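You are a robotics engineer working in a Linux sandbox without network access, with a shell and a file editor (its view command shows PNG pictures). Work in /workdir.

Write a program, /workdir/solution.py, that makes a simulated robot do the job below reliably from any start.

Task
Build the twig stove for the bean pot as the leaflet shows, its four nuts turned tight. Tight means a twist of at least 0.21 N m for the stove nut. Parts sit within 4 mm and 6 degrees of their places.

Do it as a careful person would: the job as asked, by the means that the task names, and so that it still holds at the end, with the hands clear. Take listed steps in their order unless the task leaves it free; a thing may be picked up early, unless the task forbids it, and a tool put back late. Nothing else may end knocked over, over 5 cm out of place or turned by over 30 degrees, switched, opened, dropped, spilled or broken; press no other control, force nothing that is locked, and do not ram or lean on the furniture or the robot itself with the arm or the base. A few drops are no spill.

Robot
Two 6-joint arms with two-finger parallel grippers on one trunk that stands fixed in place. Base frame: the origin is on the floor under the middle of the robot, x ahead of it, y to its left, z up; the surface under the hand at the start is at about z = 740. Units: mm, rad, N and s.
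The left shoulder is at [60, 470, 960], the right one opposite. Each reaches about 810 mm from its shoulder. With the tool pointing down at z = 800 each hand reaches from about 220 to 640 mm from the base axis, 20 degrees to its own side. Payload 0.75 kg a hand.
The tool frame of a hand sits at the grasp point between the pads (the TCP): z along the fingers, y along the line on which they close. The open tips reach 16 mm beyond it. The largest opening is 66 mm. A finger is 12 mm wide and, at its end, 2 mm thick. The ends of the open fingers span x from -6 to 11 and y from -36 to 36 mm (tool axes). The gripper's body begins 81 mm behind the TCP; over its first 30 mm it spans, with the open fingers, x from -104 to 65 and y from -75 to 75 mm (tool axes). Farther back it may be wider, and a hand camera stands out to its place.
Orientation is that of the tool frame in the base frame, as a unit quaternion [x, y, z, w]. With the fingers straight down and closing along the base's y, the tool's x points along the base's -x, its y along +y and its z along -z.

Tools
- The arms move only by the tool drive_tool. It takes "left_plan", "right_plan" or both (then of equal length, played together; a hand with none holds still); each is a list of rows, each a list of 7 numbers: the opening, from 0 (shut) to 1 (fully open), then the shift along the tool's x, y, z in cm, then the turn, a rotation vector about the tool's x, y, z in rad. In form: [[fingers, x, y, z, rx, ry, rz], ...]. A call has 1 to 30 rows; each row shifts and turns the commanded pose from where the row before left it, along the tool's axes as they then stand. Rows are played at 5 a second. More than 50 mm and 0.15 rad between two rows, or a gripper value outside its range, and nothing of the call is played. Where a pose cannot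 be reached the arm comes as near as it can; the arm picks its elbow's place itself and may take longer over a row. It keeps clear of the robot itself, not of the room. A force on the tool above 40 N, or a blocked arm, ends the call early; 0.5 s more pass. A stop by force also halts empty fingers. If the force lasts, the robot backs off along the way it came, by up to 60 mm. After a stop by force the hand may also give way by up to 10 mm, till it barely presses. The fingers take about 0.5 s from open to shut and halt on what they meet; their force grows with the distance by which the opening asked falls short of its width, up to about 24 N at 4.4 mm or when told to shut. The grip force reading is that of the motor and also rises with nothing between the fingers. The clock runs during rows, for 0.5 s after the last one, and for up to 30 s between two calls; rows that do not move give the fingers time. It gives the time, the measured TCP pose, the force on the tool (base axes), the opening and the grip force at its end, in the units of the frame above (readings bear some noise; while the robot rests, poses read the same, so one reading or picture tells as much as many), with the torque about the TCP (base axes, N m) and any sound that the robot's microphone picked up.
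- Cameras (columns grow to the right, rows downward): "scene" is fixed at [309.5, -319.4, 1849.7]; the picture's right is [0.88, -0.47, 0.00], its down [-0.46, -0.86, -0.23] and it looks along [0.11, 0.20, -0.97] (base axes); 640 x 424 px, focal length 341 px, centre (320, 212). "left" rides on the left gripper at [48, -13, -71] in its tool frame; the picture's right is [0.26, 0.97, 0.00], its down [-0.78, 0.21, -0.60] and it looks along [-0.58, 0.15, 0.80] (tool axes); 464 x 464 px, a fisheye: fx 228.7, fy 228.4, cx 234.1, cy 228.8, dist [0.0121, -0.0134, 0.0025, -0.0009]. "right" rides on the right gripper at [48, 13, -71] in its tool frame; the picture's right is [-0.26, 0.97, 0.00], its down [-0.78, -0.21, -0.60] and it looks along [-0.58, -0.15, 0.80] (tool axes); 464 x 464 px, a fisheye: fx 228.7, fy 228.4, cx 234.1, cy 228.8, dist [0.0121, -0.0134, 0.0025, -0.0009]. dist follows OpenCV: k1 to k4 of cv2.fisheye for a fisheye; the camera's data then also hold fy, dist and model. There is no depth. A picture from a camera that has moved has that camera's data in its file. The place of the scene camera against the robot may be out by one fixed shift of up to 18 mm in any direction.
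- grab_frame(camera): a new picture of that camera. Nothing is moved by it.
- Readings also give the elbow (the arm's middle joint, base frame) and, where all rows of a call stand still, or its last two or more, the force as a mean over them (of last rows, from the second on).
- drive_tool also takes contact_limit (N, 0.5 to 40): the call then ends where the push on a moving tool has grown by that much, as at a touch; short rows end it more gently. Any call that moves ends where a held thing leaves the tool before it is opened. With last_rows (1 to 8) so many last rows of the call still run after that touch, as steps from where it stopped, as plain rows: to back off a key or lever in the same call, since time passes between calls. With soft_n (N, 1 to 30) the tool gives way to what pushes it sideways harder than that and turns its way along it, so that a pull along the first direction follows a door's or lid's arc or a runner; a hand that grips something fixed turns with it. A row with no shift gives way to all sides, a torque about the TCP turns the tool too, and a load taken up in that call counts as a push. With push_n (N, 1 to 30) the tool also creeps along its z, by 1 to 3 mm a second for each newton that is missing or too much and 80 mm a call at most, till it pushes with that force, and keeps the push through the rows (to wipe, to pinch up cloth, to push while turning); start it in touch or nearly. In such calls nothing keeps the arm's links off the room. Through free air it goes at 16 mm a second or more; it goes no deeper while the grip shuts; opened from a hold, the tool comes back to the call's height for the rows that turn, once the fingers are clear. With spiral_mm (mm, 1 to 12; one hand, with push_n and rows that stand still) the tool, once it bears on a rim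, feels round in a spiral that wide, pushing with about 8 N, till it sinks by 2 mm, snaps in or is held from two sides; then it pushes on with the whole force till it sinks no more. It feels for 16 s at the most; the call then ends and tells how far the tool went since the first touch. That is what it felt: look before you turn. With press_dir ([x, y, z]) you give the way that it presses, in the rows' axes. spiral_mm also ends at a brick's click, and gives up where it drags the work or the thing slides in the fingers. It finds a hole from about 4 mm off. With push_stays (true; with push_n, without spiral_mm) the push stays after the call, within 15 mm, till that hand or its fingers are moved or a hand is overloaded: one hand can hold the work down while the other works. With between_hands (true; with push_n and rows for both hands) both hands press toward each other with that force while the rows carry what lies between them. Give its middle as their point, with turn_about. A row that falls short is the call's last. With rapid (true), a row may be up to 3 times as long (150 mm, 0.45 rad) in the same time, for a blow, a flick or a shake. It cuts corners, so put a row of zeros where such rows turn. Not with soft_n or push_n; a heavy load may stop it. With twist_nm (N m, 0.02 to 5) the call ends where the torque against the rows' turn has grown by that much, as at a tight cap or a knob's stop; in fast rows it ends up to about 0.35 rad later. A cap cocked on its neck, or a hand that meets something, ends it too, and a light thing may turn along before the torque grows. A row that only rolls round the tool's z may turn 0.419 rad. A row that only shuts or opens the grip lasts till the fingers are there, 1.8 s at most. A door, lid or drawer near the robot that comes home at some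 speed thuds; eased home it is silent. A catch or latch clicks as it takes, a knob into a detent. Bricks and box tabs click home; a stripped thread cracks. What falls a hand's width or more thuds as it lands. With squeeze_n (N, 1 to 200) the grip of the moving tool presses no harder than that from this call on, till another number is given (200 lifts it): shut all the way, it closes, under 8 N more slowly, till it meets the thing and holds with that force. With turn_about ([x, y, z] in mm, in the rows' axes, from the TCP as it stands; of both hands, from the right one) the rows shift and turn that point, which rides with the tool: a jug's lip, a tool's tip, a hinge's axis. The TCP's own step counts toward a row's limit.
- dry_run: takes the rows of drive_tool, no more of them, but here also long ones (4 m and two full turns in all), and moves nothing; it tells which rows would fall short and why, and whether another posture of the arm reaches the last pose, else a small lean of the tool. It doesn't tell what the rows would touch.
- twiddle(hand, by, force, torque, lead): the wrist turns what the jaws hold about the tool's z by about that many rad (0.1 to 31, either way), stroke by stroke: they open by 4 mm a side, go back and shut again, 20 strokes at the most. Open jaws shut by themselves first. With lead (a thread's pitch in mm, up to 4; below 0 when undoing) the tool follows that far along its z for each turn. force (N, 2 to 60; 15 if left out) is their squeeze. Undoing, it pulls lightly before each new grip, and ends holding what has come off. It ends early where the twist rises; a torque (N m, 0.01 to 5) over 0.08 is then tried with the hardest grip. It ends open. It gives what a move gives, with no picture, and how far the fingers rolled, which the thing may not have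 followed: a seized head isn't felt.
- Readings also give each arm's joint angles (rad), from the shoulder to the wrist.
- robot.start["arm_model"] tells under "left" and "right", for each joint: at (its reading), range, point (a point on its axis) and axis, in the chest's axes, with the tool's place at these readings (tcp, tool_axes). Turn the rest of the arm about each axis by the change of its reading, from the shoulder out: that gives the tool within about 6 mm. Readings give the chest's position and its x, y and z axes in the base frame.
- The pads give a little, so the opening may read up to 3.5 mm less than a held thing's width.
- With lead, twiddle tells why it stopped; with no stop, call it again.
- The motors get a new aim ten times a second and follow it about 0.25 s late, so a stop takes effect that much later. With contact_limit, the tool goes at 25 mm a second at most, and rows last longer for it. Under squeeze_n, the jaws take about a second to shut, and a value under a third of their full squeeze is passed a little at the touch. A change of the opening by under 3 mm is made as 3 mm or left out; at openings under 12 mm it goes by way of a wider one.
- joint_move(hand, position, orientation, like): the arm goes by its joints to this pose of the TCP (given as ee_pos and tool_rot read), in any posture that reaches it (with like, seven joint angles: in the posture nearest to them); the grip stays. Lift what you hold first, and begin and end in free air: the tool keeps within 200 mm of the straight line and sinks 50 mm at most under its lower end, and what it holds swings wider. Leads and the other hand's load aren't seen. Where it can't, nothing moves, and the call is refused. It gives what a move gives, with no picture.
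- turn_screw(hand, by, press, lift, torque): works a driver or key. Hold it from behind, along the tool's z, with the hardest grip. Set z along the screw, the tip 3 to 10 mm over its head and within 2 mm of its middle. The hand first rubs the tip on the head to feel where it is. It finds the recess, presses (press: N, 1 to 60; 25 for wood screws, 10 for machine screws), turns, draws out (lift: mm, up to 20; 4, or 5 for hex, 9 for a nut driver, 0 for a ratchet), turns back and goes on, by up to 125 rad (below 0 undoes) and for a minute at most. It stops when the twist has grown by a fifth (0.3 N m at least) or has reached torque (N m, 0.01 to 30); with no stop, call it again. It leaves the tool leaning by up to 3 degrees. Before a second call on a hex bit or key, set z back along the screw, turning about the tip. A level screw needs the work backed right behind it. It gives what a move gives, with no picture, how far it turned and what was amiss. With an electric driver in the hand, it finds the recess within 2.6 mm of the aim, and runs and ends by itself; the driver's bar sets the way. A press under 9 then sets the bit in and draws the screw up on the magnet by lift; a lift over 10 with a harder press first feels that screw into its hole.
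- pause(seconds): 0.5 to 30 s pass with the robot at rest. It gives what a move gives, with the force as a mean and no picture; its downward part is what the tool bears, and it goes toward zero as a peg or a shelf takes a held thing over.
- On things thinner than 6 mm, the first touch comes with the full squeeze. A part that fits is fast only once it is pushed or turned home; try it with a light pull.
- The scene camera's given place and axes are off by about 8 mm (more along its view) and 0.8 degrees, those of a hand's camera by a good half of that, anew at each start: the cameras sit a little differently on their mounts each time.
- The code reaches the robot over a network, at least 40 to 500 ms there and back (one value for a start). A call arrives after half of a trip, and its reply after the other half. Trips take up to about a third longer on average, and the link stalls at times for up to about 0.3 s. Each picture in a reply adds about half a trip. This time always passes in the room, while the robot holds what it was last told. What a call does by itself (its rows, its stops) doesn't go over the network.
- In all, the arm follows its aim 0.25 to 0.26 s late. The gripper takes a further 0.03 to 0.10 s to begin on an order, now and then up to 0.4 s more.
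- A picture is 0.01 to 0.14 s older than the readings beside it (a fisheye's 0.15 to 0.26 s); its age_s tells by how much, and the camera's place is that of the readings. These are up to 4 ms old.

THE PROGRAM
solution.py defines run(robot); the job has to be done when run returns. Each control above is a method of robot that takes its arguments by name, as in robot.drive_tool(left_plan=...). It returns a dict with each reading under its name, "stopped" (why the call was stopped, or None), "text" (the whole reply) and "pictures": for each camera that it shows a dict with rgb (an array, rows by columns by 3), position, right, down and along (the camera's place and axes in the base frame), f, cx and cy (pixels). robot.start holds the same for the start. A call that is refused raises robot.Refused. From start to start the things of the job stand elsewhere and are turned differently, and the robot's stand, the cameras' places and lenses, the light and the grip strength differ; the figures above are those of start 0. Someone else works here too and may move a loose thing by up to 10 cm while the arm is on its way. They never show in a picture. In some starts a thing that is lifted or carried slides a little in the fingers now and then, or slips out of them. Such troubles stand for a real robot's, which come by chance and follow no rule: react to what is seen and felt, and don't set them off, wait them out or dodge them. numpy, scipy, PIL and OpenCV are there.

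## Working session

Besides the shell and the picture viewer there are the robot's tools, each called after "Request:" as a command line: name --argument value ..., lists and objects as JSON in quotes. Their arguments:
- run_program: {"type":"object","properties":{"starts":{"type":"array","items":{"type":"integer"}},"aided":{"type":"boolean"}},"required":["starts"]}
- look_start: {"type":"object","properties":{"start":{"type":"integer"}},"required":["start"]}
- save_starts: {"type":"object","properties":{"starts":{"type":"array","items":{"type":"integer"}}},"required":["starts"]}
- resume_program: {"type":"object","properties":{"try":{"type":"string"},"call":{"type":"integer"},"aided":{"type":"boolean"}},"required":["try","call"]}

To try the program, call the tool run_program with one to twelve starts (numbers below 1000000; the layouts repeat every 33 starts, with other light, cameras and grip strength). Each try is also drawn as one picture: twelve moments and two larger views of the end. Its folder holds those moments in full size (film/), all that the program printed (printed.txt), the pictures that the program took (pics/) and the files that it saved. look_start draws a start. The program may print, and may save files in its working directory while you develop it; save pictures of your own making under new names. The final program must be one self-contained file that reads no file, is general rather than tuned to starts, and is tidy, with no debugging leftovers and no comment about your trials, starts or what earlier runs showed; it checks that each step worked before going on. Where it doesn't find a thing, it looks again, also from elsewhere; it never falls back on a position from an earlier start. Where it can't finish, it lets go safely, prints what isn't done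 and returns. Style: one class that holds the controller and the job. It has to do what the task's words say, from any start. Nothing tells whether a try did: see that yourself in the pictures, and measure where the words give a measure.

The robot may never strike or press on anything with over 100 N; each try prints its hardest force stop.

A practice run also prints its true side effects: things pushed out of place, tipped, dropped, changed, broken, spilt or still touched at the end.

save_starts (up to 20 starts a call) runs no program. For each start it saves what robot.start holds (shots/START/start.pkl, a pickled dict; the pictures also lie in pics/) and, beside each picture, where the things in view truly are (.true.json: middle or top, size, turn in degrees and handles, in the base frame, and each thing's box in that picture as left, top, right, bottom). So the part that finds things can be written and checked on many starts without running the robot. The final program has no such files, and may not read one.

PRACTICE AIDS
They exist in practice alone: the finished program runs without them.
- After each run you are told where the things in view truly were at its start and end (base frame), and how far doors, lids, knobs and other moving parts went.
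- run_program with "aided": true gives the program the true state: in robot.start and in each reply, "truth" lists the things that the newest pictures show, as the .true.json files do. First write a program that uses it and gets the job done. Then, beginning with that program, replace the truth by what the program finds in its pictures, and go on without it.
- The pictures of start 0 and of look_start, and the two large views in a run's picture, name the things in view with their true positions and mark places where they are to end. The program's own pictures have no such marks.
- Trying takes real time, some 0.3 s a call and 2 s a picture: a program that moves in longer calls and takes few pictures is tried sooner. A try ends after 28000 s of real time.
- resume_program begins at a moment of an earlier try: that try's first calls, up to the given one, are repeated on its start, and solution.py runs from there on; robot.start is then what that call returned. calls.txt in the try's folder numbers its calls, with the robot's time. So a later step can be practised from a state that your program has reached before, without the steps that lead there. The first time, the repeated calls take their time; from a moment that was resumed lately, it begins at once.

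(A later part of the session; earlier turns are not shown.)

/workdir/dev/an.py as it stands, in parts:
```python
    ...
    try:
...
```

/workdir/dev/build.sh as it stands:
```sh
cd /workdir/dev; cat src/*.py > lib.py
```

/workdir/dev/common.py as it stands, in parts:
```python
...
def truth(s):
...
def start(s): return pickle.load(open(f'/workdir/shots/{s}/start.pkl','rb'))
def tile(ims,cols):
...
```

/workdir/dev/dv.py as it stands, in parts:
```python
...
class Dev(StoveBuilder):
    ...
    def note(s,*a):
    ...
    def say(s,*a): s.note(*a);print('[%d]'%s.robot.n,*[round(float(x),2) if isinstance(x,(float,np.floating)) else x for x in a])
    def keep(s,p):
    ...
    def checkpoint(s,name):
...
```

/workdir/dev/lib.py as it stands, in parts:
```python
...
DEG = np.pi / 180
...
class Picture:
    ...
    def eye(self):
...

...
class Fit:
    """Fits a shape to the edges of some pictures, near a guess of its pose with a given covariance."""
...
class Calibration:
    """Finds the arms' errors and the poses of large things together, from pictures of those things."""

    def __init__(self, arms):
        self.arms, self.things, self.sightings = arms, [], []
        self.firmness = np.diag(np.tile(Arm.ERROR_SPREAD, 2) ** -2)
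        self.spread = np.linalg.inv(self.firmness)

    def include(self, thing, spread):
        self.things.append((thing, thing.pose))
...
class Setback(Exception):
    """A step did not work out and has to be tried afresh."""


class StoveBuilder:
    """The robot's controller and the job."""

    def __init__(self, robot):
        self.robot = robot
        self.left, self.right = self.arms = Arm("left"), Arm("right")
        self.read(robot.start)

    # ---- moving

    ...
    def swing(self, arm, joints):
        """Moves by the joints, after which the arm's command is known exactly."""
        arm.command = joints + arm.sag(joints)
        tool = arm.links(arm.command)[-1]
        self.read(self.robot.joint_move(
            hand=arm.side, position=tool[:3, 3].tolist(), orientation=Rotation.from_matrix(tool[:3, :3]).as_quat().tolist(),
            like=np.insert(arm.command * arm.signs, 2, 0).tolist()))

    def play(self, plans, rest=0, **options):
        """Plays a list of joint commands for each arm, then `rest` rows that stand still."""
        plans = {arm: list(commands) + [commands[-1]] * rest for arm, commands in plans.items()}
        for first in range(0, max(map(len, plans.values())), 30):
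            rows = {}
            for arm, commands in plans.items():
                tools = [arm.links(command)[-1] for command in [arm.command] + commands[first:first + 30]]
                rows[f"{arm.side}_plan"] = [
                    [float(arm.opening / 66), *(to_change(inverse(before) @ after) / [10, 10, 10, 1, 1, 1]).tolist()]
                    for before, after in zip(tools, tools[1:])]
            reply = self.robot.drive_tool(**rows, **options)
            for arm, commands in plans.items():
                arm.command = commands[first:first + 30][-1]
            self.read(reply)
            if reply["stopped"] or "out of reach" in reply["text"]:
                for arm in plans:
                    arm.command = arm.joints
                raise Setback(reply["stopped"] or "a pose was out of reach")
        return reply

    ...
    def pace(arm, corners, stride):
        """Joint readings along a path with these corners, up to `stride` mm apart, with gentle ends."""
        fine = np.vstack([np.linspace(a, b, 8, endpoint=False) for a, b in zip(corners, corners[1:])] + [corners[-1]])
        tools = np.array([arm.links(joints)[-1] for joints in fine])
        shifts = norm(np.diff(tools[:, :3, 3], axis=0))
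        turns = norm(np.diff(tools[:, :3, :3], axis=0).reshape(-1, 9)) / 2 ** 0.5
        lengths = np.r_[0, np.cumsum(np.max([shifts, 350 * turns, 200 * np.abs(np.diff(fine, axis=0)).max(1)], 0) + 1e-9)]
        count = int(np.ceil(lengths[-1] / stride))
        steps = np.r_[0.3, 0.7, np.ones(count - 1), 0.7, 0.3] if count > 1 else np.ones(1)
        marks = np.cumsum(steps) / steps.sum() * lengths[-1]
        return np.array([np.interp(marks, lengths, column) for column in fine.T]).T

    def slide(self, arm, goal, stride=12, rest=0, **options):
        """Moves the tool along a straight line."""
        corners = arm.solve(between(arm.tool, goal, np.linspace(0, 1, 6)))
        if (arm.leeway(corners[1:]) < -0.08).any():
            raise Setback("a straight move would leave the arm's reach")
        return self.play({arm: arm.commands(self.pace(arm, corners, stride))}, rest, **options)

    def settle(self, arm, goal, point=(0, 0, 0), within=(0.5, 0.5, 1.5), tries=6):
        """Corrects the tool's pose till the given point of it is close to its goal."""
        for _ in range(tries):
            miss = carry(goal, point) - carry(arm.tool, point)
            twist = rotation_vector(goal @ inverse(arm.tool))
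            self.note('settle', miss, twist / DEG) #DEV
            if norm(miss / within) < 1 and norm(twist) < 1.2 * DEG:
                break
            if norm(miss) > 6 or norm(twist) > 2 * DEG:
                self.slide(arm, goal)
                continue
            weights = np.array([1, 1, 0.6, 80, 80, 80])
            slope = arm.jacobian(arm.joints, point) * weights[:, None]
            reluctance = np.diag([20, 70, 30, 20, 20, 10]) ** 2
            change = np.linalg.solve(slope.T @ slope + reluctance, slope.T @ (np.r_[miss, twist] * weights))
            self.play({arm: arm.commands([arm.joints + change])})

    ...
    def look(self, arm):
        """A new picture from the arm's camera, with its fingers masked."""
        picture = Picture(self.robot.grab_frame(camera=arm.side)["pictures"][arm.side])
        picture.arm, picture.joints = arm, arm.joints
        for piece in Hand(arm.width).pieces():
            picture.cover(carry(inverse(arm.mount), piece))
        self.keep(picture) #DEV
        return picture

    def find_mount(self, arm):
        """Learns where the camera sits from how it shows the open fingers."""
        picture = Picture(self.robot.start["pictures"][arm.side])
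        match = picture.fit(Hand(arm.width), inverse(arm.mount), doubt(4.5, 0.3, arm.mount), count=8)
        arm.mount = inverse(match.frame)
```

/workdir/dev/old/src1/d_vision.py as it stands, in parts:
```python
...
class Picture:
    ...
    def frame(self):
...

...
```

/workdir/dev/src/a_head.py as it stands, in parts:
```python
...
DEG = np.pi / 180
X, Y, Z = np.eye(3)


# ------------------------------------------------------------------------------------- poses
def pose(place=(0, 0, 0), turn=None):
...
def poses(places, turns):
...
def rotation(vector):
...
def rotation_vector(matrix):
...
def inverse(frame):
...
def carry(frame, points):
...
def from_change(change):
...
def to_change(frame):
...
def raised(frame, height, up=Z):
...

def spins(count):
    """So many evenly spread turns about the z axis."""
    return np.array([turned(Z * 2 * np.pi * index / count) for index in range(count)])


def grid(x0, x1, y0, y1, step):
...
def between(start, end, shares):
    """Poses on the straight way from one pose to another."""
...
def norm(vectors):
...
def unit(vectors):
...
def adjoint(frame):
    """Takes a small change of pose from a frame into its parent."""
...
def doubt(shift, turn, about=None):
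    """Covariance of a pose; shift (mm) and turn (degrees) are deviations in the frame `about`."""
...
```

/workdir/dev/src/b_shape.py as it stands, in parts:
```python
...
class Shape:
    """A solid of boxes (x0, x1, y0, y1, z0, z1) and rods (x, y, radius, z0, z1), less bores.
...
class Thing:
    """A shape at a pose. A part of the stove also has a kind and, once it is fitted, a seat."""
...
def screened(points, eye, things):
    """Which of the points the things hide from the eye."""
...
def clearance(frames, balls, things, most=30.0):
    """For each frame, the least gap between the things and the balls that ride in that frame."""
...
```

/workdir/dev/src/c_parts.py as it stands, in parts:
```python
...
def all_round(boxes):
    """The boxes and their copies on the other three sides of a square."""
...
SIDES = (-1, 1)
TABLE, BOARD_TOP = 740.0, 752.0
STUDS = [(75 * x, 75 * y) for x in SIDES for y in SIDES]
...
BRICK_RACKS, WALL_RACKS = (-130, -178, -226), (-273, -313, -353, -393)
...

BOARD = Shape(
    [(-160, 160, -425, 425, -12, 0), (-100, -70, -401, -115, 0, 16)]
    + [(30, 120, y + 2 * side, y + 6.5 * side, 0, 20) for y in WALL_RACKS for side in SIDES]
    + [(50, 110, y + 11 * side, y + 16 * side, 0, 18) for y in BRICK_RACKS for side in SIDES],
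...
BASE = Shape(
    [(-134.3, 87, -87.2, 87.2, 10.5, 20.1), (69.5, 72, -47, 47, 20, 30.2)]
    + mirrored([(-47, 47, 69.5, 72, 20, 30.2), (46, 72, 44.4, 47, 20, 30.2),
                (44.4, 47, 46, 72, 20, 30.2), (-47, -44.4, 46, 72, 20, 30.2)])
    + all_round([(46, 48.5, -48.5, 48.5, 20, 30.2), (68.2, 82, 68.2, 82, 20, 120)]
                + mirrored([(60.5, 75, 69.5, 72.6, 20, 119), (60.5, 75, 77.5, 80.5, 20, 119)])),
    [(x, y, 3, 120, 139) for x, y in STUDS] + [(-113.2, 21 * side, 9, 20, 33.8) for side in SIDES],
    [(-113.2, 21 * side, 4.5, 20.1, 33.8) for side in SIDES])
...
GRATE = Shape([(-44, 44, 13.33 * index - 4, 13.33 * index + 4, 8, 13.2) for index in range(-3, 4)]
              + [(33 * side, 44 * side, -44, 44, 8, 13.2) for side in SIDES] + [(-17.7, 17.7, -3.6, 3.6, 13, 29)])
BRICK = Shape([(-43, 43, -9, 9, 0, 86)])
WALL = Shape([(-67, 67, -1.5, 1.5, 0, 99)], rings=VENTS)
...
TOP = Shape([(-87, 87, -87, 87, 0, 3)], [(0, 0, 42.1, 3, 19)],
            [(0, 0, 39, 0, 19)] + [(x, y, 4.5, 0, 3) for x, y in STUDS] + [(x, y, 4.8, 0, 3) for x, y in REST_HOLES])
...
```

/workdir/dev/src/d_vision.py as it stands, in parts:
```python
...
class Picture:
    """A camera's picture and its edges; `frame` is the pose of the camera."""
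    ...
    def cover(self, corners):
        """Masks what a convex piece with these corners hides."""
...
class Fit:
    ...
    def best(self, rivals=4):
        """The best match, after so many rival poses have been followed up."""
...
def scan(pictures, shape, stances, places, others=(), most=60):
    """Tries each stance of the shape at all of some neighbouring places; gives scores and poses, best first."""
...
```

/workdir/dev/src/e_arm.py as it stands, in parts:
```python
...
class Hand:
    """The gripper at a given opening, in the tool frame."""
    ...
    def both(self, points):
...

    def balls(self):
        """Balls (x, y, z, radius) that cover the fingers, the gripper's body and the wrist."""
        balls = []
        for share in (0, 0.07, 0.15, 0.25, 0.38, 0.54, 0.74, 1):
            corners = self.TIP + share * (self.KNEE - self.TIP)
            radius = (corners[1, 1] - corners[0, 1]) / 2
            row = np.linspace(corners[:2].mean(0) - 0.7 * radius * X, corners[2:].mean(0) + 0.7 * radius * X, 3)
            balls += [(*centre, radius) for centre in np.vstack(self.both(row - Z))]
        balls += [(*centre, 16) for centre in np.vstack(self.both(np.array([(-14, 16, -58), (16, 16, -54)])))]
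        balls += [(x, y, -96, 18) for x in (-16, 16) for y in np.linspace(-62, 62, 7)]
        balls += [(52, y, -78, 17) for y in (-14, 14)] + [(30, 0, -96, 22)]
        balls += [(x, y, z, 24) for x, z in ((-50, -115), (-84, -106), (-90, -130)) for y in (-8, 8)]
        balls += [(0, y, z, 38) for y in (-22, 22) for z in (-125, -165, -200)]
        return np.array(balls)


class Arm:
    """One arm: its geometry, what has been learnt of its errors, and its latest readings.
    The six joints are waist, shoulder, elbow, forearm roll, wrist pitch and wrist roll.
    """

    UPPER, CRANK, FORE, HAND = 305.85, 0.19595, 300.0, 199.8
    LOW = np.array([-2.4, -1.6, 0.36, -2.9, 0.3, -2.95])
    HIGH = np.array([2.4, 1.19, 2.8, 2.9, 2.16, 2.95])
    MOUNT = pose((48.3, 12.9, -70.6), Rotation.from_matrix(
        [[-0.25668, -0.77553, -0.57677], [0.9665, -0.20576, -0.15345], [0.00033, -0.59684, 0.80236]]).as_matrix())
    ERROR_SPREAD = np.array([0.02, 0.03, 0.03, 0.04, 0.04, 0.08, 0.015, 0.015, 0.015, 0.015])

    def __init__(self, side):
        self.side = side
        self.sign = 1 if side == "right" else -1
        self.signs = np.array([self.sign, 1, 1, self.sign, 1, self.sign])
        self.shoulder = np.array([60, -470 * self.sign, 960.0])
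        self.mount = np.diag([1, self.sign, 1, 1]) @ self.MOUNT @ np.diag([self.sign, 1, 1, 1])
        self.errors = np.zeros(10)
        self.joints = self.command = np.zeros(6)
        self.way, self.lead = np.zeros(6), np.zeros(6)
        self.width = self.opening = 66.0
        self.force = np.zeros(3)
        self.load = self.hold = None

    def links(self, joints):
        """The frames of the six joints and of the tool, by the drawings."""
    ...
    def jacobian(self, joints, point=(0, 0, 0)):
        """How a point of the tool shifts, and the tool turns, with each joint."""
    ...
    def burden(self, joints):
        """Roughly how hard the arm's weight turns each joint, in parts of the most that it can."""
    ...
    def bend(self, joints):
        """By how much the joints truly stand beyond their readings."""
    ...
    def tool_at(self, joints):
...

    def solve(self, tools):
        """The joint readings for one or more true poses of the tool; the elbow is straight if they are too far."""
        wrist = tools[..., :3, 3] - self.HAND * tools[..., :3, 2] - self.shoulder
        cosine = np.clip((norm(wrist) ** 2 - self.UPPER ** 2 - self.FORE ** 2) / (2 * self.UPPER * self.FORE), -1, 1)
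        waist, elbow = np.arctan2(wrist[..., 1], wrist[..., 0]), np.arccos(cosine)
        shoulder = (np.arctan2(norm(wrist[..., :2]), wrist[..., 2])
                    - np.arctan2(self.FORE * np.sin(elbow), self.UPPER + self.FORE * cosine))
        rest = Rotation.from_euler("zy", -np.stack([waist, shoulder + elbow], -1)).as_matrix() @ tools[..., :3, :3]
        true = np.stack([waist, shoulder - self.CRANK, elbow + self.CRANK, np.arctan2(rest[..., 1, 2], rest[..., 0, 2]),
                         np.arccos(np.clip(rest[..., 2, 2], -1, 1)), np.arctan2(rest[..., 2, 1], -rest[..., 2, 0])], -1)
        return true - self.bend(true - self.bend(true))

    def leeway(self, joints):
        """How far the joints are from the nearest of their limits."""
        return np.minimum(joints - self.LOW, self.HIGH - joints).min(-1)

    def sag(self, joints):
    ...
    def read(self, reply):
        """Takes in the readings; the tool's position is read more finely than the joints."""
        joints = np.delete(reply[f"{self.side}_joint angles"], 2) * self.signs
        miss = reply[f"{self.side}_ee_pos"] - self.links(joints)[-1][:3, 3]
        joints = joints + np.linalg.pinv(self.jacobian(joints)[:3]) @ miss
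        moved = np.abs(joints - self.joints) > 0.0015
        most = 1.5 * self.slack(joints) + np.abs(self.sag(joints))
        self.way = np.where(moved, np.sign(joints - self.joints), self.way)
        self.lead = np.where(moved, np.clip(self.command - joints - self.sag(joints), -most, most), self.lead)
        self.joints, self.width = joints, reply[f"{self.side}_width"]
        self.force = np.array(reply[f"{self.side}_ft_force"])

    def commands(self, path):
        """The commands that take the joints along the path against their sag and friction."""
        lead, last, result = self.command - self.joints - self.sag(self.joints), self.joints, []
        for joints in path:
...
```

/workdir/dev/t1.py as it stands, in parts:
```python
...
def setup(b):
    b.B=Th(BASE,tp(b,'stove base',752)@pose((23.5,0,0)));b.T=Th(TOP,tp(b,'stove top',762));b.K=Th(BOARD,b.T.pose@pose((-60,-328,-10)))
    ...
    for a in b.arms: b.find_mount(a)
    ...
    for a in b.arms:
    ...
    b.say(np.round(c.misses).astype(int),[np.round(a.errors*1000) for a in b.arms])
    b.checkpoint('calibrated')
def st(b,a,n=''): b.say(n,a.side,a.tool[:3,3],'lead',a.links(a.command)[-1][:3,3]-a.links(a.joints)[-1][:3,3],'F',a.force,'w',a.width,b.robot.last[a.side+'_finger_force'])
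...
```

View /workdir/view/a.png

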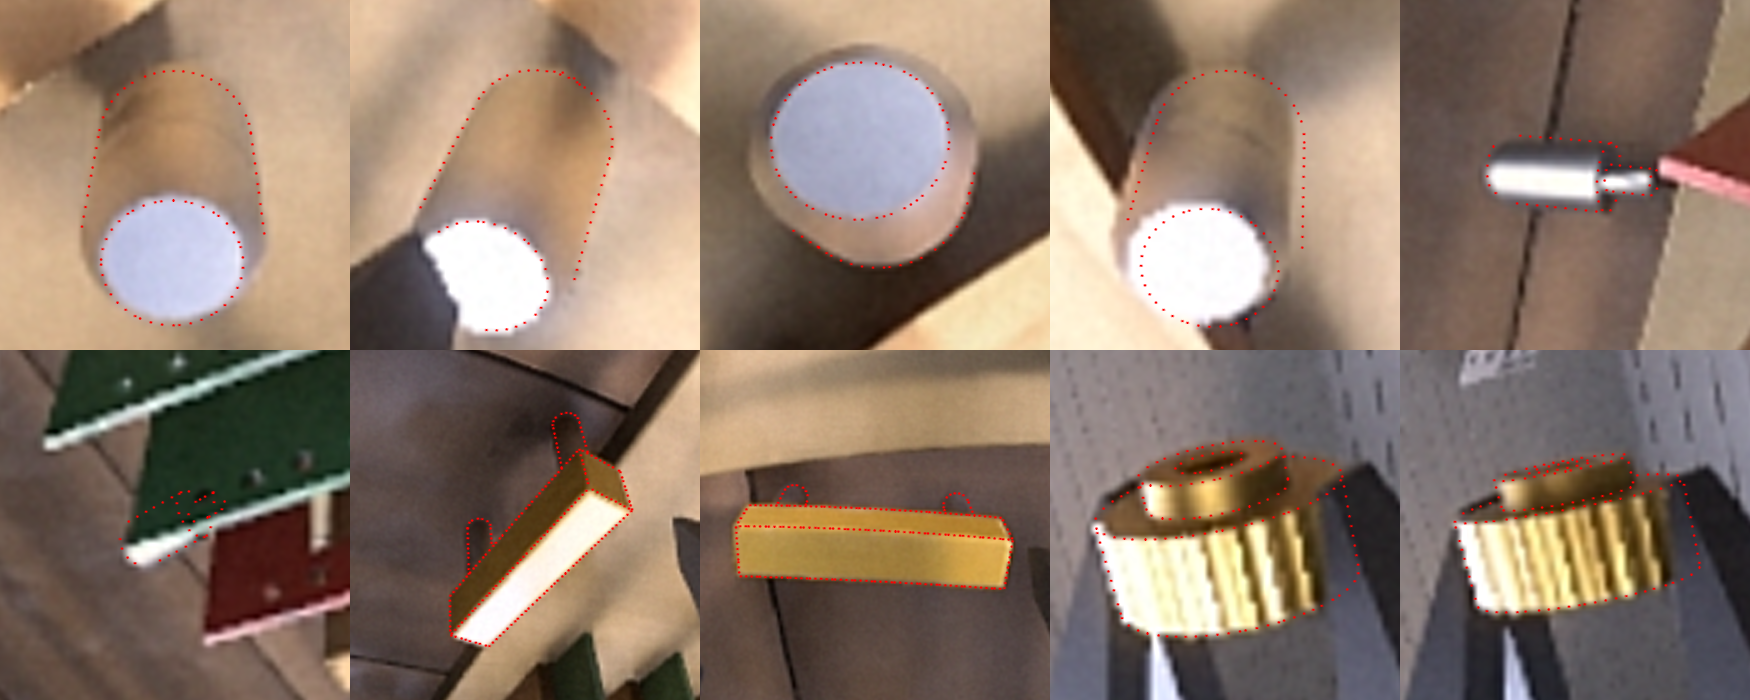

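```bash
cd /workdir/dev; python3 - <<'E'
p='/workdir/dev/src/c_parts.py';s=open(p).read()
s=s[:s.index('NUT = ')]+'''NUT = Shape(rods=[(0, 0, 8, 0, 3.8), (0, 0, 13.8, 3.8, 15)], bores=[(0, 0, 3.7, 0, 15)], step=0.8)
REST = Shape(rods=[(0, 0, 3.6, 0, 13), (0, 0, 9.5, 13, 41), (0, 0, 7.2, 41, 45)], rounded=(40.9, 44.9), step=0.8)
BAR = Shape([(-28.7, 28.7, -5.9, 5.9, 23.8, 36)], [(21 * side, 0, 3.5, 0, 23.8) for side in SIDES], step=1)
LEAFLET = Shape([(185, 450, -20, 540, -12, 320)])
TABLE_TOP = Shape([(180, 1000, -900, 900, TABLE - 40, TABLE)])
STAND = Shape([(-200, 183, -650, 650, 700, 836)], [(60, 470 * side, 70, 836, 1000) for side in SIDES])
GRIPPER = Shape([(-30, 30, -78, 78, -115, -81), (30, 68, -30, 30, -95, -62), (-108, 0, -30, 30, -150, -85),
                 (-38, 38, -50, 50, -235, -115)])


'''
s=s.replace('''[(x, y, 3, 120, 139) for x, y in STUDS] + [(-113.2, 21 * side, 9, 20, 33.8) for side in SIDES],''','''[(x, y, 3, 120, 139) for x, y in STUDS] + [(-113.2, 21 * side, 9, 20, 33.8) for side in SIDES],''')
s=s.replace('''+ [(33 * side, 44 * side, -44, 44, 8, 13.2) for side in SIDES] + [(-17.7, 17.7, -3.6, 3.6, 13, 29)])''','''+ [(33 * side, 44 * side, -44, 44, 8, 13.2) for side in SIDES] + [(-17.7, 17.7, -3.6, 3.6, 13, 29)]
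              + all_round([(33, 40, 33, 40, 0, 8)]))''')
open(p,'w').write(s)

p='/workdir/dev/src/e_arm.py';s=open(p).read()
s=s.replace('''    def solve(self, tools):''','''    def tools_at(self, path):
        return np.array([self.tool_at(joints) for joints in path])

    def bulk(self):
        """The arm and its hand as things that can be in the way."""
        _, upper, fore, *_, tool = self.links(self.joints + self.bend(self.joints))
        return [Thing(self.LINK, upper), Thing(self.LINK, fore), Thing(GRIPPER, tool),
                Thing(Hand(self.width).fingers(), tool)]

    def solve(self, tools):''')
s=s.replace('''    ERROR_SPREAD =''','''    LINK = Shape(rods=[(0, 0, 45, -40, 300)])
    ERROR_SPREAD =''')
s=s.replace('''    def balls(self):''','''    def fingers(self):
        """The fingers as a stack of boxes."""
        layers = [self.TIP + share * (self.KNEE - self.TIP) for share in (0, 0.1, 0.2, 0.35, 0.5, 0.75, 1)]
        pieces = [np.vstack(pair) for pair in zip(layers, layers[1:] + [np.vstack([self.ROOT, self.BULGE])])]
        return Shape([np.c_[finger.min(0), finger.max(0)] for piece in pieces for finger in self.both(piece)])

    def balls(self):''')
open(p,'w').write(s)
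E
cat > src/f_calib.py <<'E'
class Calibration:
    """Finds the arms' errors and the poses of large things together, from pictures of those things."""

    def __init__(self, arms, things, spreads):
        self.arms, self.things, self.sightings = arms, things, []
        self.guesses = [thing.pose for thing in things]
        self.spread = block_diag(np.diag(np.tile(Arm.ERROR_SPREAD, 2) ** 2), *spreads)
        self.firmness = np.linalg.inv(self.spread)

    def expect(self, picture, thing):
        """How the thing's pose in the picture goes with the unknowns, and how much it scatters besides."""
        arm = picture.arm
        tool = arm.tool_at(picture.joints)
        picture.frame = tool @ arm.mount
        motion = arm.jacobian(picture.joints + arm.bend(picture.joints), carry(inverse(tool), thing.pose[:3, 3]))
        motion = -np.kron(np.eye(2), thing.pose[:3, :3].T) @ motion
        slope = np.zeros((6, len(self.spread)))
        first, second = 10 * self.arms.index(arm), 20 + 6 * self.things.index(thing)
        slope[:, first:first + 10] = np.hstack([motion, (motion * arm.burden(picture.joints))[:, 1:5]])
        slope[:, second:second + 6] = np.eye(6)
        return slope, doubt(0.7, 0.17, inverse(thing.pose) @ picture.frame)

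    def seek(self, picture, thing, others):
        slope, scatter = self.expect(picture, thing)
        spread = slope @ self.spread @ slope.T + 4 * scatter
        return Fit([picture], thing.shape, thing.pose, spread, [other for other in others if other is not thing]).best()

    def learn(self, picture, thing, match):
        """Takes in a match, if it is a clear one."""
        if match.share > 0.33 and match.length > 450:
            blur = 4 * np.linalg.inv(match.information + 1e-4 * np.eye(6))
            self.sightings.append((picture, thing, inverse(picture.frame) @ match.pose, blur))
            self.solve()
            self.solve()

    def solve(self):
        state = np.concatenate([arm.errors for arm in self.arms] + [
            to_change(inverse(guess) @ thing.pose) for thing, guess in zip(self.things, self.guesses)])
        information, pull = self.firmness.copy(), -self.firmness @ state
        self.misses = []
        for picture, thing, seen, blur in self.sightings:
            slope, scatter = self.expect(picture, thing)
            miss, weight = to_change(inverse(thing.pose) @ picture.frame @ seen), np.linalg.inv(blur + scatter)
            self.misses.append(miss @ weight @ miss)
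            if len(self.misses) < len(self.sightings):
                weight /= 1 + (self.misses[-1] / 25) ** 2
            information += slope.T @ weight @ slope
            pull += slope.T @ weight @ miss
        self.spread = np.linalg.inv(information)
        change = self.spread @ pull
        for arm, part in zip(self.arms, change[:20].reshape(2, 10)):
            arm.errors = arm.errors + part
        for thing, part in zip(self.things, change[20:].reshape(-1, 6)):
            thing.pose = thing.pose @ from_change(part)


E
sh build.sh; cat > q10.py <<'E'
from an import *
def tb(s):
    t=[t for t in truth(s) if t['name']=='stove base'][0];u=[t for t in truth(s) if t['name']=='stove top'][0]
    return pose((*t['centre'][:2],752),rotation(Z*(t['yaw']+90)*DEG))@pose((23.5,0,0)),pose((*u['centre'][:2],762),rotation(Z*(u['yaw']+90)*DEG))
KIT=Shape([(-160,160,-425,425,-12,0),(-100,-70,-401,-115,0,16),(-27,147,241,415,10,13)]+[(37,123,y-9,y+9,0,86) for y in BRICK_RACKS]+[(8,142,y-1.5,y+1.5,0,99) for y in WALL_RACKS])
if __name__=='__main__':
  for s in range(33):
    B,T=tb(s);K=T@pose((-60,-328,-10));p=Picture(start(s)['pictures']['scene']);t=time.time()
    st=[pose(Z*752,rotation(Z*a*DEG)) for a in range(-8,9,2)]
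    r=scan([p],KIT,st,grid(300,600,-280,150,6),most=300);m=Fit([p],KIT,r[0][1],doubt((5,5,5),(.3,.3,1.5))).best()
    t1=time.time()
    pl=carry(m.pose,grid(-120,160,-170,170,6));r2=scan([p],BASE,spins(72),pl,most=200)
    ms=[Fit([p],BASE,x[1],doubt((4,4,3),(1,1,3))).best(2) for x in r2[:4]];m2=max(ms,key=merit)
    print(s,round(r[0][0],2),round(m.share,2),(to_change(inverse(K)@m.pose)*[1,1,1,57,57,57]).round(),'|',[(round(float(x.share),2),round(rotation_vector(x.pose)[2]*57)) for x in ms],(to_change(inverse(B)@m2.pose)*[1,1,1,57,57,57]).round(),round(t1-t,1),round(time.time()-t1,1))
E
python3 q10.py
```

```text
0 0.55 0.67 [ -7. -10.  20.  -0.  -0.  -0.] | [(0.69, 0), (0.7, 0), (0.7, 0), (0.52, 90)] [ -9. -12.  25.  -0.   0.  -0.] 0.4 1.2
1 0.61 0.69 [-18.  33. -11.   1.   0.   0.] | [(0.29, 12), (0.27, 68), (0.25, -63), (0.36, 2)] [-17.  33. -13.   0.  -0.   2.] 0.3 1.0
2 0.6 0.66 [  3. -18.   7.  -0.  -0.  -1.] | [(0.57, -1), (0.59, -1), (0.5, 178), (0.51, 88)] [  1. -17.   6.  -0.   1.  -1.] 0.4 1.1
3 0.58 0.63 [  9. -12.   7.  -1.  -0.  -0.] | [(0.54, 0), (0.53, 0), (0.43, -89), (0.53, 0)] [  8. -13.  12.  -0.  -0.  -0.] 0.4 1.1
4 0.66 0.67 [-4. 15.  6.  0. -0. -0.] | [(0.21, -94), (0.2, 171), (0.22, 4), (0.21, -83)] [  -4. -146.    8.    0.    0.    4.] 0.4 1.0
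5 0.66 0.81 [15. -9. 14. -0. -0. -0.] | [(0.5, -2), (0.48, -2), (0.39, 87), (0.46, -3)] [16. -7. 14.  0. -1. -0.] 0.4 1.0
6 0.57 0.64 [ -7. -12.   7.  -0.   0.  -2.] | [(0.49, -2), (0.49, -2), (0.42, -91), (0.41, -91)] [ -7. -13.   9.  -0.   0.  -2.] 0.4 1.0
7 0.61 0.62 [-6. -9.  9. -0.  0. -0.] | [(0.66, 0), (0.64, 0), (0.66, 0), (0.52, 90)] [-8. -9.  7. -0.  1. -0.] 0.4 1.0
8 0.54 0.6 [-6. 10.  6.  0.  0. -1.] | [(0.56, 0), (0.57, 0), (0.4, 90), (0.58, 0)] [-4.  8.  7. -0. -0. -1.] 0.4 1.0
9 0.61 0.71 [16. -6.  6. -0. -0. -1.] | [(0.6, -1), (0.49, 89), (0.61, -1), (0.61, -1)] [16. -7.  7. -0. -1. -1.] 0.3 1.1
10 0.56 0.57 [ 17. -15.   4.  -0.  -0.   0.] | [(0.63, -177), (0.65, -177), (0.57, -88), (0.54, 91)] [-14.  16.   6.   1.  -1.  -0.] 0.4 1.1
11 0.56 0.67 [13.  8. 23.  0. -0.  1.] | [(0.51, 0), (0.51, -1), (0.4, -90), (0.5, 0)] [10.  8. 26.  0. -0.  1.] 0.4 1.1
12 0.56 0.66 [18.  7. 18. -0.  0.  0.] | [(0.58, 1), (0.55, 1), (0.43, -88), (0.42, 91)] [17.  7. 20. -0. -0.  0.] 0.4 1.1
13 0.55 0.57 [10.  6. -7. -0.  0. -0.] | [(0.69, -1), (0.69, -1), (0.52, 89), (0.52, -90)] [12.  4. -7. -1.  1. -1.] 0.4 1.1
14 0.52 0.57 [ 3. -8. -1. -1. -0. -0.] | [(0.3, -89), (0.4, -2), (0.4, -2), (0.34, 178)] [ 3. -8. -0. -0.  0.  0.] 0.4 1.1
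15 0.58 0.64 [ 7. 10.  6. -0. -0.  1.] | [(0.59, 1), (0.6, 1), (0.62, 1), (0.45, 90)] [ 5. 10.  5. -1.  0.  1.] 0.4 1.2
16 0.6 0.77 [17.  8. 16.  0. -0. -0.] | [(0.62, 0), (0.52, 89), (0.55, 179), (0.49, -90)] [14.  9. 18.  1.  0. -0.] 0.4 1.1
17 0.61 0.64 [34.  3.  5.  0. -0.  0.] | [(0.51, 0), (0.46, 90), (0.52, 0), (0.53, 0)] [31.  4.  6.  0. -0. -0.] 0.4 1.1
18 0.62 0.8 [ 11. -10.   5.  -0.   0.   0.] | [(0.62, 89), (0.68, 0), (0.62, 179), (0.67, 0)] [16. -4.  5.  0. -3.  1.] 0.3 1.1
19 0.63 0.76 [ -0. -20.   6.  -0.   0.  -0.] | [(0.53, 0), (0.5, 178), (0.54, 0), (0.49, 89)] [  0. -20.   8.  -0.   0.  -0.] 0.4 1.3
20 0.64 0.79 [-4.  0. 12.  0. -0. -0.] | [(0.63, 0), (0.63, 0), (0.51, 90), (0.55, 179)] [-6.  0. 12.  0.  0. -0.] 0.4 1.2
21 0.52 0.65 [ 2. -1. 17. -1.  0. -0.] | [(0.42, 88), (0.41, 178), (0.44, -2), (0.43, 88)] [ 3. -1. 18. -1.  1. -1.] 0.4 1.0
22 0.58 0.75 [0. 3. 6. 0. 0. 1.] | [(0.58, 3), (0.59, 3), (0.5, -87), (0.49, 93)] [-2.  4.  5.  1.  1.  1.] 0.4 1.1
23 0.55 0.72 [-13.  -7.  10.  -0.   0.   1.] | [(0.61, 1), (0.61, 1), (0.6, 1), (0.46, -89)] [-13.  -6.  12.  -0.  -0.   1.] 0.3 1.1
24 0.56 0.65 [-4.  5.  8.  0. -0. -0.] | [(0.58, 0), (0.46, -90), (0.42, 90), (0.56, 0)] [-5.  5. 10.  0.  0.  0.] 0.4 1.1
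25 0.59 0.74 [ 6.  2.  2. -0.  0.  1.] | [(0.42, -179), (0.25, 12), (0.44, 1), (0.46, 1)] [ 5.  3.  4.  0. -0.  1.] 0.4 1.1
26 0.5 0.62 [  0. -16.  16.  -1.  -0.   0.] | [(0.63, 0), (0.49, -89), (0.62, 0), (0.51, -178)] [ -0. -15.  18.  -1.  -0.   0.] 0.4 1.2
27 0.53 0.6 [-25.  20.   3.   1.   0.  -0.] | [(0.64, 0), (0.44, 90), (0.65, 0), (0.65, 0)] [-27.  19.   6.   1.   1.  -0.] 0.4 1.1
28 0.52 0.62 [-8. 14.  7.  0.  0. -1.] | [(0.61, -3), (0.61, -3), (0.48, -92), (0.61, -3)] [-12.  14.   8.   1.   1.  -1.] 0.4 1.1
29 0.59 0.81 [15. -2. 11.  0. -0.  0.] | [(0.59, 0), (0.6, 0), (0.53, -179), (0.45, -89)] [15. -2. 12. -0.  0.  0.] 0.4 1.1
30 0.56 0.59 [ 12. -10.   6.  -0.  -0.   0.] | [(0.58, 0), (0.59, 0), (0.49, -179), (0.46, 90)] [11. -9.  9. -0. -1.  0.] 0.4 1.1
31 0.59 0.73 [-3.  9.  0. -0.  0.  0.] | [(0.56, -2), (0.55, -2), (0.46, 88), (0.46, 88)] [-2.  8.  0.  0.  1.  0.] 0.4 1.0
32 0.57 0.59 [ 5.  8. 10.  0. -0.  1.] | [(0.52, -1), (0.52, -2), (0.42, 178), (0.37, 89)] [ 4.  9. 10. -0. -0.  0.] 0.3 1.0
```

```bash
cd /workdir/dev; python3 - <<'E'
p='/workdir/dev/src/c_parts.py';s=open(p).read()
s=s.replace('''LEAFLET =''','''RACKED_BOXES = ([(37, 123, y - 9, y + 9, 0, 86) for y in BRICK_RACKS]
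                + [(8, 142, y - 1.5, y + 1.5, 0, 99) for y in WALL_RACKS])
RACKED = Shape(RACKED_BOXES)
LAID_BOARD = Shape(SLAB_AND_STRIP + RACKED_BOXES + [(-27, 147, 241, 415, 10, 13)])
LEAFLET =''')
s=s.replace('''BOARD = Shape(
    [(-160, 160, -425, 425, -12, 0), (-100, -70, -401, -115, 0, 16)]
''','''SLAB_AND_STRIP = [(-160, 160, -425, 425, -12, 0), (-100, -70, -401, -115, 0, 16)]
BOARD = Shape(
    SLAB_AND_STRIP
''')
open(p,'w').write(s)
p='/workdir/dev/src/f_calib.py';s=open(p).read()
s=s.replace('''    def __init__(self, arms, things, spreads):''','''    def __init__(self, arms, things, spreads, common):
        """The things' poses are guessed, each with a covariance of its own and all with a common one."""''')
s=s.replace('''        self.spread = block_diag(np.diag(np.tile(Arm.ERROR_SPREAD, 2) ** 2), *spreads)
''','''        shared = np.vstack([adjoint(inverse(guess)) for guess in self.guesses])
        self.spread = block_diag(np.diag(np.tile(Arm.ERROR_SPREAD, 2) ** 2),
                                 block_diag(*spreads) + shared @ common @ shared.T)
''')
open(p,'w').write(s)
E
cat > src/g_robot.py <<'E'
# --------------------------------------------------------------------------------- the robot

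VIEW_TURNS = np.array([rotation(lean * DEG * spin[:3, 0]) @ roll[:3, :3] @ DOWN
                       for lean, count in ((0, 1), (15, 8), (30, 8)) for spin in spins(count) for roll in spins(18)])
SURVEY = {"left": [(20, 30), (-60, 0), (80, 150), (60, 380), (-100, 420), (-140, 260), (-140, 90)],
          "right": [(20, -30), (-70, 0), (150, -130), (165, -290), (110, -430), (-80, -440), (-20, -260),
                    (-150, -300), (-150, -100)]}


class Setback(Exception):
    """A step did not work out and has to be tried afresh."""


class StoveBuilder:
    """The robot's controller and the job."""

    def __init__(self, robot):
        self.robot = robot
        self.left, self.right = self.arms = Arm("left"), Arm("right")
        self.fixtures = [Thing(TABLE_TOP, pose()), Thing(STAND, pose())]
        self.board = self.base = None
        self.parts = []
        self.random = np.random.default_rng(0)
        self.read(robot.start)

    def things(self, *but):
        """All that is known to stand about, but for these things and for what the hands hold."""
        left_out = [*but, self.left.load, self.right.load]
        return [thing for thing in self.fixtures + self.parts if thing not in left_out]

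    def other(self, arm):
        return self.left if arm is self.right else self.right

    # ---- moving

    def read(self, reply):
        for arm in self.arms:
            arm.read(reply)
        return reply

    def swing(self, arm, joints):
        """Moves by the joints, after which the arm's command is known exactly."""
        arm.command = joints + arm.sag(joints)
        tool = arm.links(arm.command)[-1]
        self.read(self.robot.joint_move(
            hand=arm.side, position=tool[:3, 3].tolist(), orientation=Rotation.from_matrix(tool[:3, :3]).as_quat().tolist(),
            like=np.insert(arm.command * arm.signs, 2, 0).tolist()))

    def play(self, arm, commands, rest=0, **options):
        """Plays a list of joint commands, then `rest` rows that stand still."""
        commands = list(np.clip(list(commands) + [commands[-1]] * rest, arm.LOW, arm.HIGH))
        for first in range(0, len(commands), 30):
            tools = [arm.links(command)[-1] for command in [arm.command] + commands[first:first + 30]]
            rows = [[float(arm.opening / 66), *(to_change(inverse(before) @ after) / [10, 10, 10, 1, 1, 1]).tolist()]
                    for before, after in zip(tools, tools[1:])]
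            reply = self.robot.drive_tool(**{f"{arm.side}_plan": rows}, **options)
            arm.command = commands[first:first + 30][-1]
            self.read(reply)
            if reply["stopped"] or "out of reach" in reply["text"]:
                arm.command = arm.joints
                raise Setback(reply["stopped"] or "a pose was out of reach")

    @staticmethod
    def pace(arm, corners, stride):
        """Joint readings along a path with these corners, up to `stride` mm apart, with gentle ends."""
        fine = np.vstack([np.linspace(a, b, 8, endpoint=False) for a, b in zip(corners, corners[1:])] + [corners[-1]])
        tools = np.array([arm.links(joints)[-1] for joints in fine])
        shifts = norm(np.diff(tools[:, :3, 3], axis=0))
        turns = norm(np.diff(tools[:, :3, :3], axis=0).reshape(-1, 9)) / 2 ** 0.5
        lengths = np.r_[0, np.cumsum(np.max([shifts, 350 * turns, 200 * np.abs(np.diff(fine, axis=0)).max(1)], 0) + 1e-9)]
        count = int(np.ceil(lengths[-1] / stride))
        steps = np.r_[0.3, 0.7, np.ones(count - 1), 0.7, 0.3] if count > 1 else np.ones(1)
        marks = np.cumsum(steps) / steps.sum() * lengths[-1]
        return np.array([np.interp(marks, lengths, column) for column in fine.T]).T

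    def slide(self, arm, goal, stride=12, rest=0, **options):
        """Moves the tool along a straight line."""
        corners = arm.solve(between(arm.tool, goal, np.linspace(0, 1, 6)))
        if (arm.leeway(corners[1:]) < -0.08).any():
            raise Setback("a straight move would leave the arm's reach")
        self.play(arm, arm.commands(self.pace(arm, corners, stride)), rest, **options)

    def settle(self, arm, goal, point=(0, 0, 0), within=(0.5, 0.5, 1.5), turn=1.2 * DEG, tries=6):
        """Corrects the tool's pose till the given point of it is close to its goal."""
        for _ in range(tries):
            miss = carry(goal, point) - carry(arm.tool, point)
            twist = rotation_vector(goal @ inverse(arm.tool))
            self.note('settle', miss, twist / DEG) #DEV
            if norm(miss / within) < 1 and norm(twist) < turn:
                break
            if norm(miss) > 6 or norm(twist) > 2 * DEG:
                self.slide(arm, goal)
                continue
            weights = np.array([1, 1, 0.6, 80, 80, 80])
            slope = arm.jacobian(arm.joints, point) * weights[:, None]
            reluctance = np.diag([20, 70, 30, 20, 20, 10]) ** 2
            change = np.linalg.solve(slope.T @ slope + reluctance, slope.T @ (np.r_[miss, twist] * weights))
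            self.play(arm, arm.commands([arm.joints + change]))

    def set_fingers(self, arm, opening, **options):
        arm.opening = opening
        self.play(arm, [arm.command], **options)

    def route(self, arm, goal, things):
        """The legs up, across and down of the lowest clear way to these joint readings."""
        balls = arm.balls()
        lowest = min(arm.tool[2, 3], arm.tool_at(goal)[2, 3])
        for height in np.arange(lowest, max(lowest + 1, 1100), 20):
            up, down = arm.rise(arm.joints, height), arm.rise(goal, height)[::-1]
            if clearance(arm.tools_at(self.pace(arm, [up[-1], down[0]], 15)), balls, things).min() > 14:
                return up, [up[-1], down[0]], down
        raise Setback("there is no clear way for the hand")

    def travel(self, arm, tool, rest=1):
        """Takes the tool to a pose over the top of everything; the other arm makes way."""
        goal, other = arm.solve(tool), self.other(arm)
        legs = self.route(arm, goal, self.things())
        path = np.vstack([self.pace(arm, leg, stride) for leg, stride in zip(legs, (30, 42, 25)) if len(leg) > 1])
        if not other.parked and tool is not arm.home and clearance(arm.tools_at(path), arm.balls(), other.bulk()).min() < 25:
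            self.park(other)
        arm.parked = False
        self.play(arm, arm.commands(path), rest)

    def park(self, arm):
        if not arm.parked:
            self.travel(arm, arm.home, rest=0)
            arm.parked = True

    # ---- seeing

    def grab(self, camera):
        return Picture(self.robot.grab_frame(camera=camera)["pictures"][camera])

    def look(self, arm):
        """A new picture from the arm's camera, with its fingers masked."""
        picture = self.grab(arm.side)
        picture.arm, picture.joints, picture.frame = arm, arm.joints, arm.tool @ arm.mount
        for piece in Hand(arm.width).pieces():
            picture.cover(carry(inverse(arm.mount), piece))
        self.keep(picture) #DEV
        return picture

    def viewpoint(self, arm, target, distance, slant, screens, obstacles, shunned=(), floor=0):
        """The cost and the tool's pose of the best view of the target, at about this distance and slant.

        The view is to be from another side than the shunned points.
        """
        turns = np.tile(VIEW_TURNS, (4, 1, 1))
        stretch = np.repeat([1, 1.25, 1.6, 2.2], len(VIEW_TURNS))
        sights = turns @ arm.mount[:3, :3] @ unit(Z - 0.38 * Y)
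        eyes = target - distance * stretch[:, None] * sights
        tools = poses(eyes - turns @ arm.mount[:3, 3], turns)
        joints = arm.solve(tools)
        costs = (4 * stretch + 4 * np.abs(np.arccos(-sights[:, 2]) - slant) + 0.4 * norm(joints - arm.joints)
                 + 10 * screened(eyes, target, screens) + self.random.random(len(eyes)))
        for point in shunned:
            costs += 4 * np.exp(-(norm(sights - unit(target - point)) / 0.5) ** 2)
        order = np.argsort(costs)
        order = order[(arm.leeway(joints[order]) > 0.15) & (tools[order, 2, 3] > floor)]
        for some in np.array_split(order, len(order) // 40 + 1):
            free = some[clearance(tools[some], arm.balls(), obstacles) > 24]
            if len(free):
                return costs[free[0]], tools[free[0]]
        return np.inf, None

    def find_mount(self, arm):
        """Learns where the camera sits from how it shows the open fingers."""
        picture = Picture(self.robot.start["pictures"][arm.side])
        picture.frame = pose()
        match = Fit([picture], Hand(arm.width), inverse(arm.mount), doubt(4.5, 0.3, arm.mount)).best(8)
        arm.mount = inverse(match.pose)

    def overview(self):
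        """Finds the board and the base roughly with the scene camera; the arms move if they hide them."""
        for waist in (0.0, 0.5, -0.3, 0.9):
            for arm in self.arms[::-1]:
                self.swing(arm, arm.solve(arm.home) + waist * arm.sign * np.eye(6)[0])
            pictures = [self.grab("scene")]
            stances = [pose(Z * BOARD_TOP, rotation(Z * angle * DEG)) for angle in range(-10, 11, 2)]
            _, guess = scan(pictures, LAID_BOARD, stances, grid(280, 620, -300, 200, 6), most=300)[0]
            board = Fit(pictures, LAID_BOARD, guess, doubt(5, (0.3, 0.3, 1.5))).best()
            guesses = scan(pictures, BASE, spins(72), carry(board.pose, grid(-130, 200, -200, 200, 6)), most=200)
            base = max((Fit(pictures, BASE, guess, doubt(4, (1, 1, 3))).best(2) for _, guess in guesses[:6]), key=merit)
            self.note('overview', board.share, base.share) #DEV
            if board.share > 0.45 and base.share > 0.5:
                level = upright(board.pose, BOARD_TOP)
                self.board = Thing(BOARD, level)
                self.base = Thing(BASE, upright(level @ inverse(board.pose) @ base.pose, BOARD_TOP))
                return
        raise Setback("the board and the base were not found")

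    def survey(self):
        """Pictures of all of the board and of the table around it."""
        pictures = []
        for arm in self.arms:
            arm.opening, taken = 66, []
            for x, y in SURVEY[arm.side]:
                target = carry(self.board.pose, (x, y, 15))
                _, tool = self.viewpoint(arm, target, 255, 15 * DEG, [], self.things(), [each.eye for each in taken], 940)
                if tool is not None:
                    self.travel(arm, tool)
                    taken.append(self.look(arm))
            self.park(arm)
            pictures += taken
        return pictures

    def calibrate(self, pictures):
        """Learns the arms' errors, and the poses of the base and the board."""
        marks = [self.base, self.board, Thing(TOP, self.board.pose @ pose((60, 328, 10)))]
        spreads = [doubt(4, (1.5, 2, 1)), doubt(0.4, 0.1), doubt((3, 3, 0.4), (0.1, 0.1, 1))]
        calibration = Calibration(self.arms, marks, spreads, doubt((15, 15, 0), (0, 0, 1), self.board.pose))

        def seek(picture, mark):
            return picture, mark, calibration.seek(picture, mark, marks + [Thing(RACKED, self.board.pose)])

        for arm in self.arms:
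            own = [picture for picture in pictures if picture.arm is arm]
            first = max((seek(picture, self.base) for picture in own[:3]), key=lambda sighting: sighting[2].merit)
            calibration.learn(*first)
            for picture, mark in itertools.product(own, marks):
                if (picture, mark) != first[:2]:
                    calibration.learn(*seek(picture, mark))
        for picture in pictures:
            picture.frame = picture.arm.tool_at(picture.joints) @ picture.arm.mount
        self.say('calibrated', len(calibration.misses), np.round(calibration.misses).astype(int)) #DEV

    def get_bearings(self):
        for arm in self.arms:
            self.find_mount(arm)
        self.overview()
        leaflet = Thing(LEAFLET, self.board.pose @ pose((-15, -15, 0)))
        self.fixtures += [self.board, self.base, leaflet]
        pictures = self.survey()
        self.checkpoint('surveyed') #DEV
        self.calibrate(pictures)
        leaflet.pose = self.board.pose
        return pictures

E
python3 - <<'E'
p='/workdir/dev/src/a_head.py';s=open(p).read()
s=s.replace('''X, Y, Z = np.eye(3)
''','''X, Y, Z = np.eye(3)
DOWN = np.diag([-1.0, 1, -1])
''')
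s=s.replace('''def spins(''','''def upright(frame, height):
    """The frame set level at this height."""
    return pose((*frame[:2, 3], height), rotation(Z * np.arctan2(frame[1, 0], frame[0, 0])))


def spins(''')
open(p,'w').write(s)
p='/workdir/dev/src/e_arm.py';s=open(p).read()
s=s.replace('''        self.load = self.hold = None
''','''        self.load = self.hold = None
        self.home, self.parked = pose((310, -480 * self.sign, 1030), DOWN), True
''')
s=s.replace('''    def solve(self, tools):''','''    def balls(self):
        """Balls in the tool's frame that cover the hand and what it holds."""
        balls = Hand(max(self.width, self.opening)).balls()
        if self.load:
            balls = np.vstack([balls, self.load.shape.balls @ self.hold.T + np.r_[self.hold[:3, 3], 0]])
        return balls

    def solve(self, tools):''')
s=s.replace('''    def leeway(self''','''    def rise(self, joints, height):
        """The joints' way straight up to this height, as nearly as the arm reaches."""
        tool = self.tool_at(joints)
        climb = height - tool[2, 3]
        if climb < 1:
            return [joints]
        path = self.solve(np.array([raised(tool, step) for step in np.linspace(0, climb, int(climb / 20) + 2)[1:]]))
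        return [joints, *np.clip(path, self.LOW + 0.04, self.HIGH - 0.04)]

    def leeway(self''')
s=s.replace('''        self.force = np.array(reply[f"{self.side}_ft_force"])
''','''        self.force = np.array(reply[f"{self.side}_ft_force"])
        self.twist = self.tool[:3, 2] @ reply[f"{self.side}_torque"]
        if self.load:
            self.load.pose = self.tool @ self.hold
''').replace("self.force = np.zeros(3)\n","self.force, self.twist = np.zeros(3), 0.0\n")
open(p,'w').write(s)
E
sh build.sh; python3 -c "
from common import *
for j in start(0)['arm_model']['right']['joints'] if 'joints' in start(0)['arm_model']['right'] else [start(0)['arm_model']['right']]: print(j)"
cat > /workdir/solution.py <<'E'
import sys
sys.path.insert(0,'/workdir/dev')
from dv import *
def run(robot):
    b=Dev(robot);b.get_bearings();b.checkpoint('calibrated')
E
```

```text
{'at': [0.66497, -0.05829, 0.0, 1.50098, -0.00227, 1.70972, 0.66253], 'range': [[-3.05433, 3.05433], [-1.81514, 1.22173], [0.0, 0.0], [0.03491, 3.10669], [-3.05433, 3.05433], [-1.8326, 2.19911], [-3.05433, 3.05433]], 'point': [[60.0, -470.0, -48.0], [60.0, -470.0, 0.0], [60.0, -470.0, 0.0], [93.0, -444.1, 303.0], [249.1, -321.7, 328.5], [327.2, -260.5, 341.3], [326.4, -261.4, 236.6]], 'axis': [[0.0, 0.0, 1.0], [-0.617, 0.787, 0.0], [0.0, 0.0, 0.0], [-0.617, 0.787, 0.0], [0.7805, 0.6119, 0.1278], [-0.6168, 0.7871, -0.0022], [-0.0071, -0.0083, -0.9999]], 'slides': [False, False, False, False, False, False, False], 'tcp': [325.8, -262.2, 141.6], 'tool_axes': [[-1.0, -0.0013, 0.0063], [-0.0014, 1.0, -0.0083], [-0.0063, -0.0083, -0.9999]]}
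```

Request:
run_program --starts '[37]' --aided true

```text
start 37: the program ran to its end; ended at 79 s after 38 calls; force stops 0; side effects: none; picture: runs/019_start37/film.png
truly, at the start (base frame, mm): stove base middle [419.0, -108.0, 821.0], turned -90.0 degrees; ash pan middle [477.0, 57.0, 763.0], turned -90.0 degrees; fire grate middle [352.0, 57.0, 766.0], turned -90.0 degrees; fire brick middle [462.0, -238.0, 795.0], turned 0.0 degrees; fire brick middle [462.0, -286.0, 795.0], turned 0.0 degrees; fire brick middle [462.0, -334.0, 795.0], turned 0.0 degrees; stove wall middle [457.0, -501.0, 801.0], turned 0.0 degrees; stove wall middle [457.0, -461.0, 801.0], turned 0.0 degrees; stove wall middle [457.0, -421.0, 801.0], turned 0.0 degrees; stove front middle [457.0, -381.0, 801.0], turned 0.0 degrees; stove top middle [442.0, 220.0, 771.0], turned -90.0 degrees; pot rest middle [329.0, -506.0, 774.0], turned 131.0 degrees; pot rest middle [387.0, -296.0, 774.0], turned 177.0 degrees; pot rest middle [347.0, -366.0, 774.0], turned -167.0 degrees; pot rest middle [208.0, -193.0, 762.0], turned -162.0 degrees; twig bar middle [253.0, -233.0, 770.0], turned -63.0 degrees
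truly, at the end (base frame, mm): stove base middle [419.0, -108.0, 821.0], turned -90.0 degrees; ash pan middle [477.0, 57.0, 763.0], turned -90.0 degrees; fire grate middle [352.0, 57.0, 766.0], turned -90.0 degrees; fire brick middle [462.0, -238.0, 795.0], turned 0.0 degrees; fire brick middle [462.0, -286.0, 795.0], turned 0.0 degrees; fire brick middle [462.0, -334.0, 795.0], turned 0.0 degrees; stove wall middle [457.0, -501.0, 801.0], turned 0.0 degrees; stove wall middle [457.0, -461.0, 801.0], turned 0.0 degrees; stove wall middle [457.0, -421.0, 801.0], turned 0.0 degrees; stove front middle [457.0, -381.0, 801.0], turned 0.0 degrees; stove top middle [442.0, 220.0, 771.0], turned -90.0 degrees; pot rest middle [329.0, -506.0, 774.0], turned 131.0 degrees; pot rest middle [387.0, -296.0, 774.0], turned 177.0 degrees; pot rest middle [347.0, -366.0, 774.0], turned -167.0 degrees; pot rest middle [208.0, -193.0, 762.0], turned -162.0 degrees; twig bar middle [253.0, -233.0, 770.0], turned -63.0 degrees
[38] calibrated 39 [4 1 2 1 1 1 1 1 1 1 1 1 1 0 1 4 2 1 4 2 2 1 1 1 1 1 1 3 2 2 1 5 3 2 1 4 1 1 1]
```

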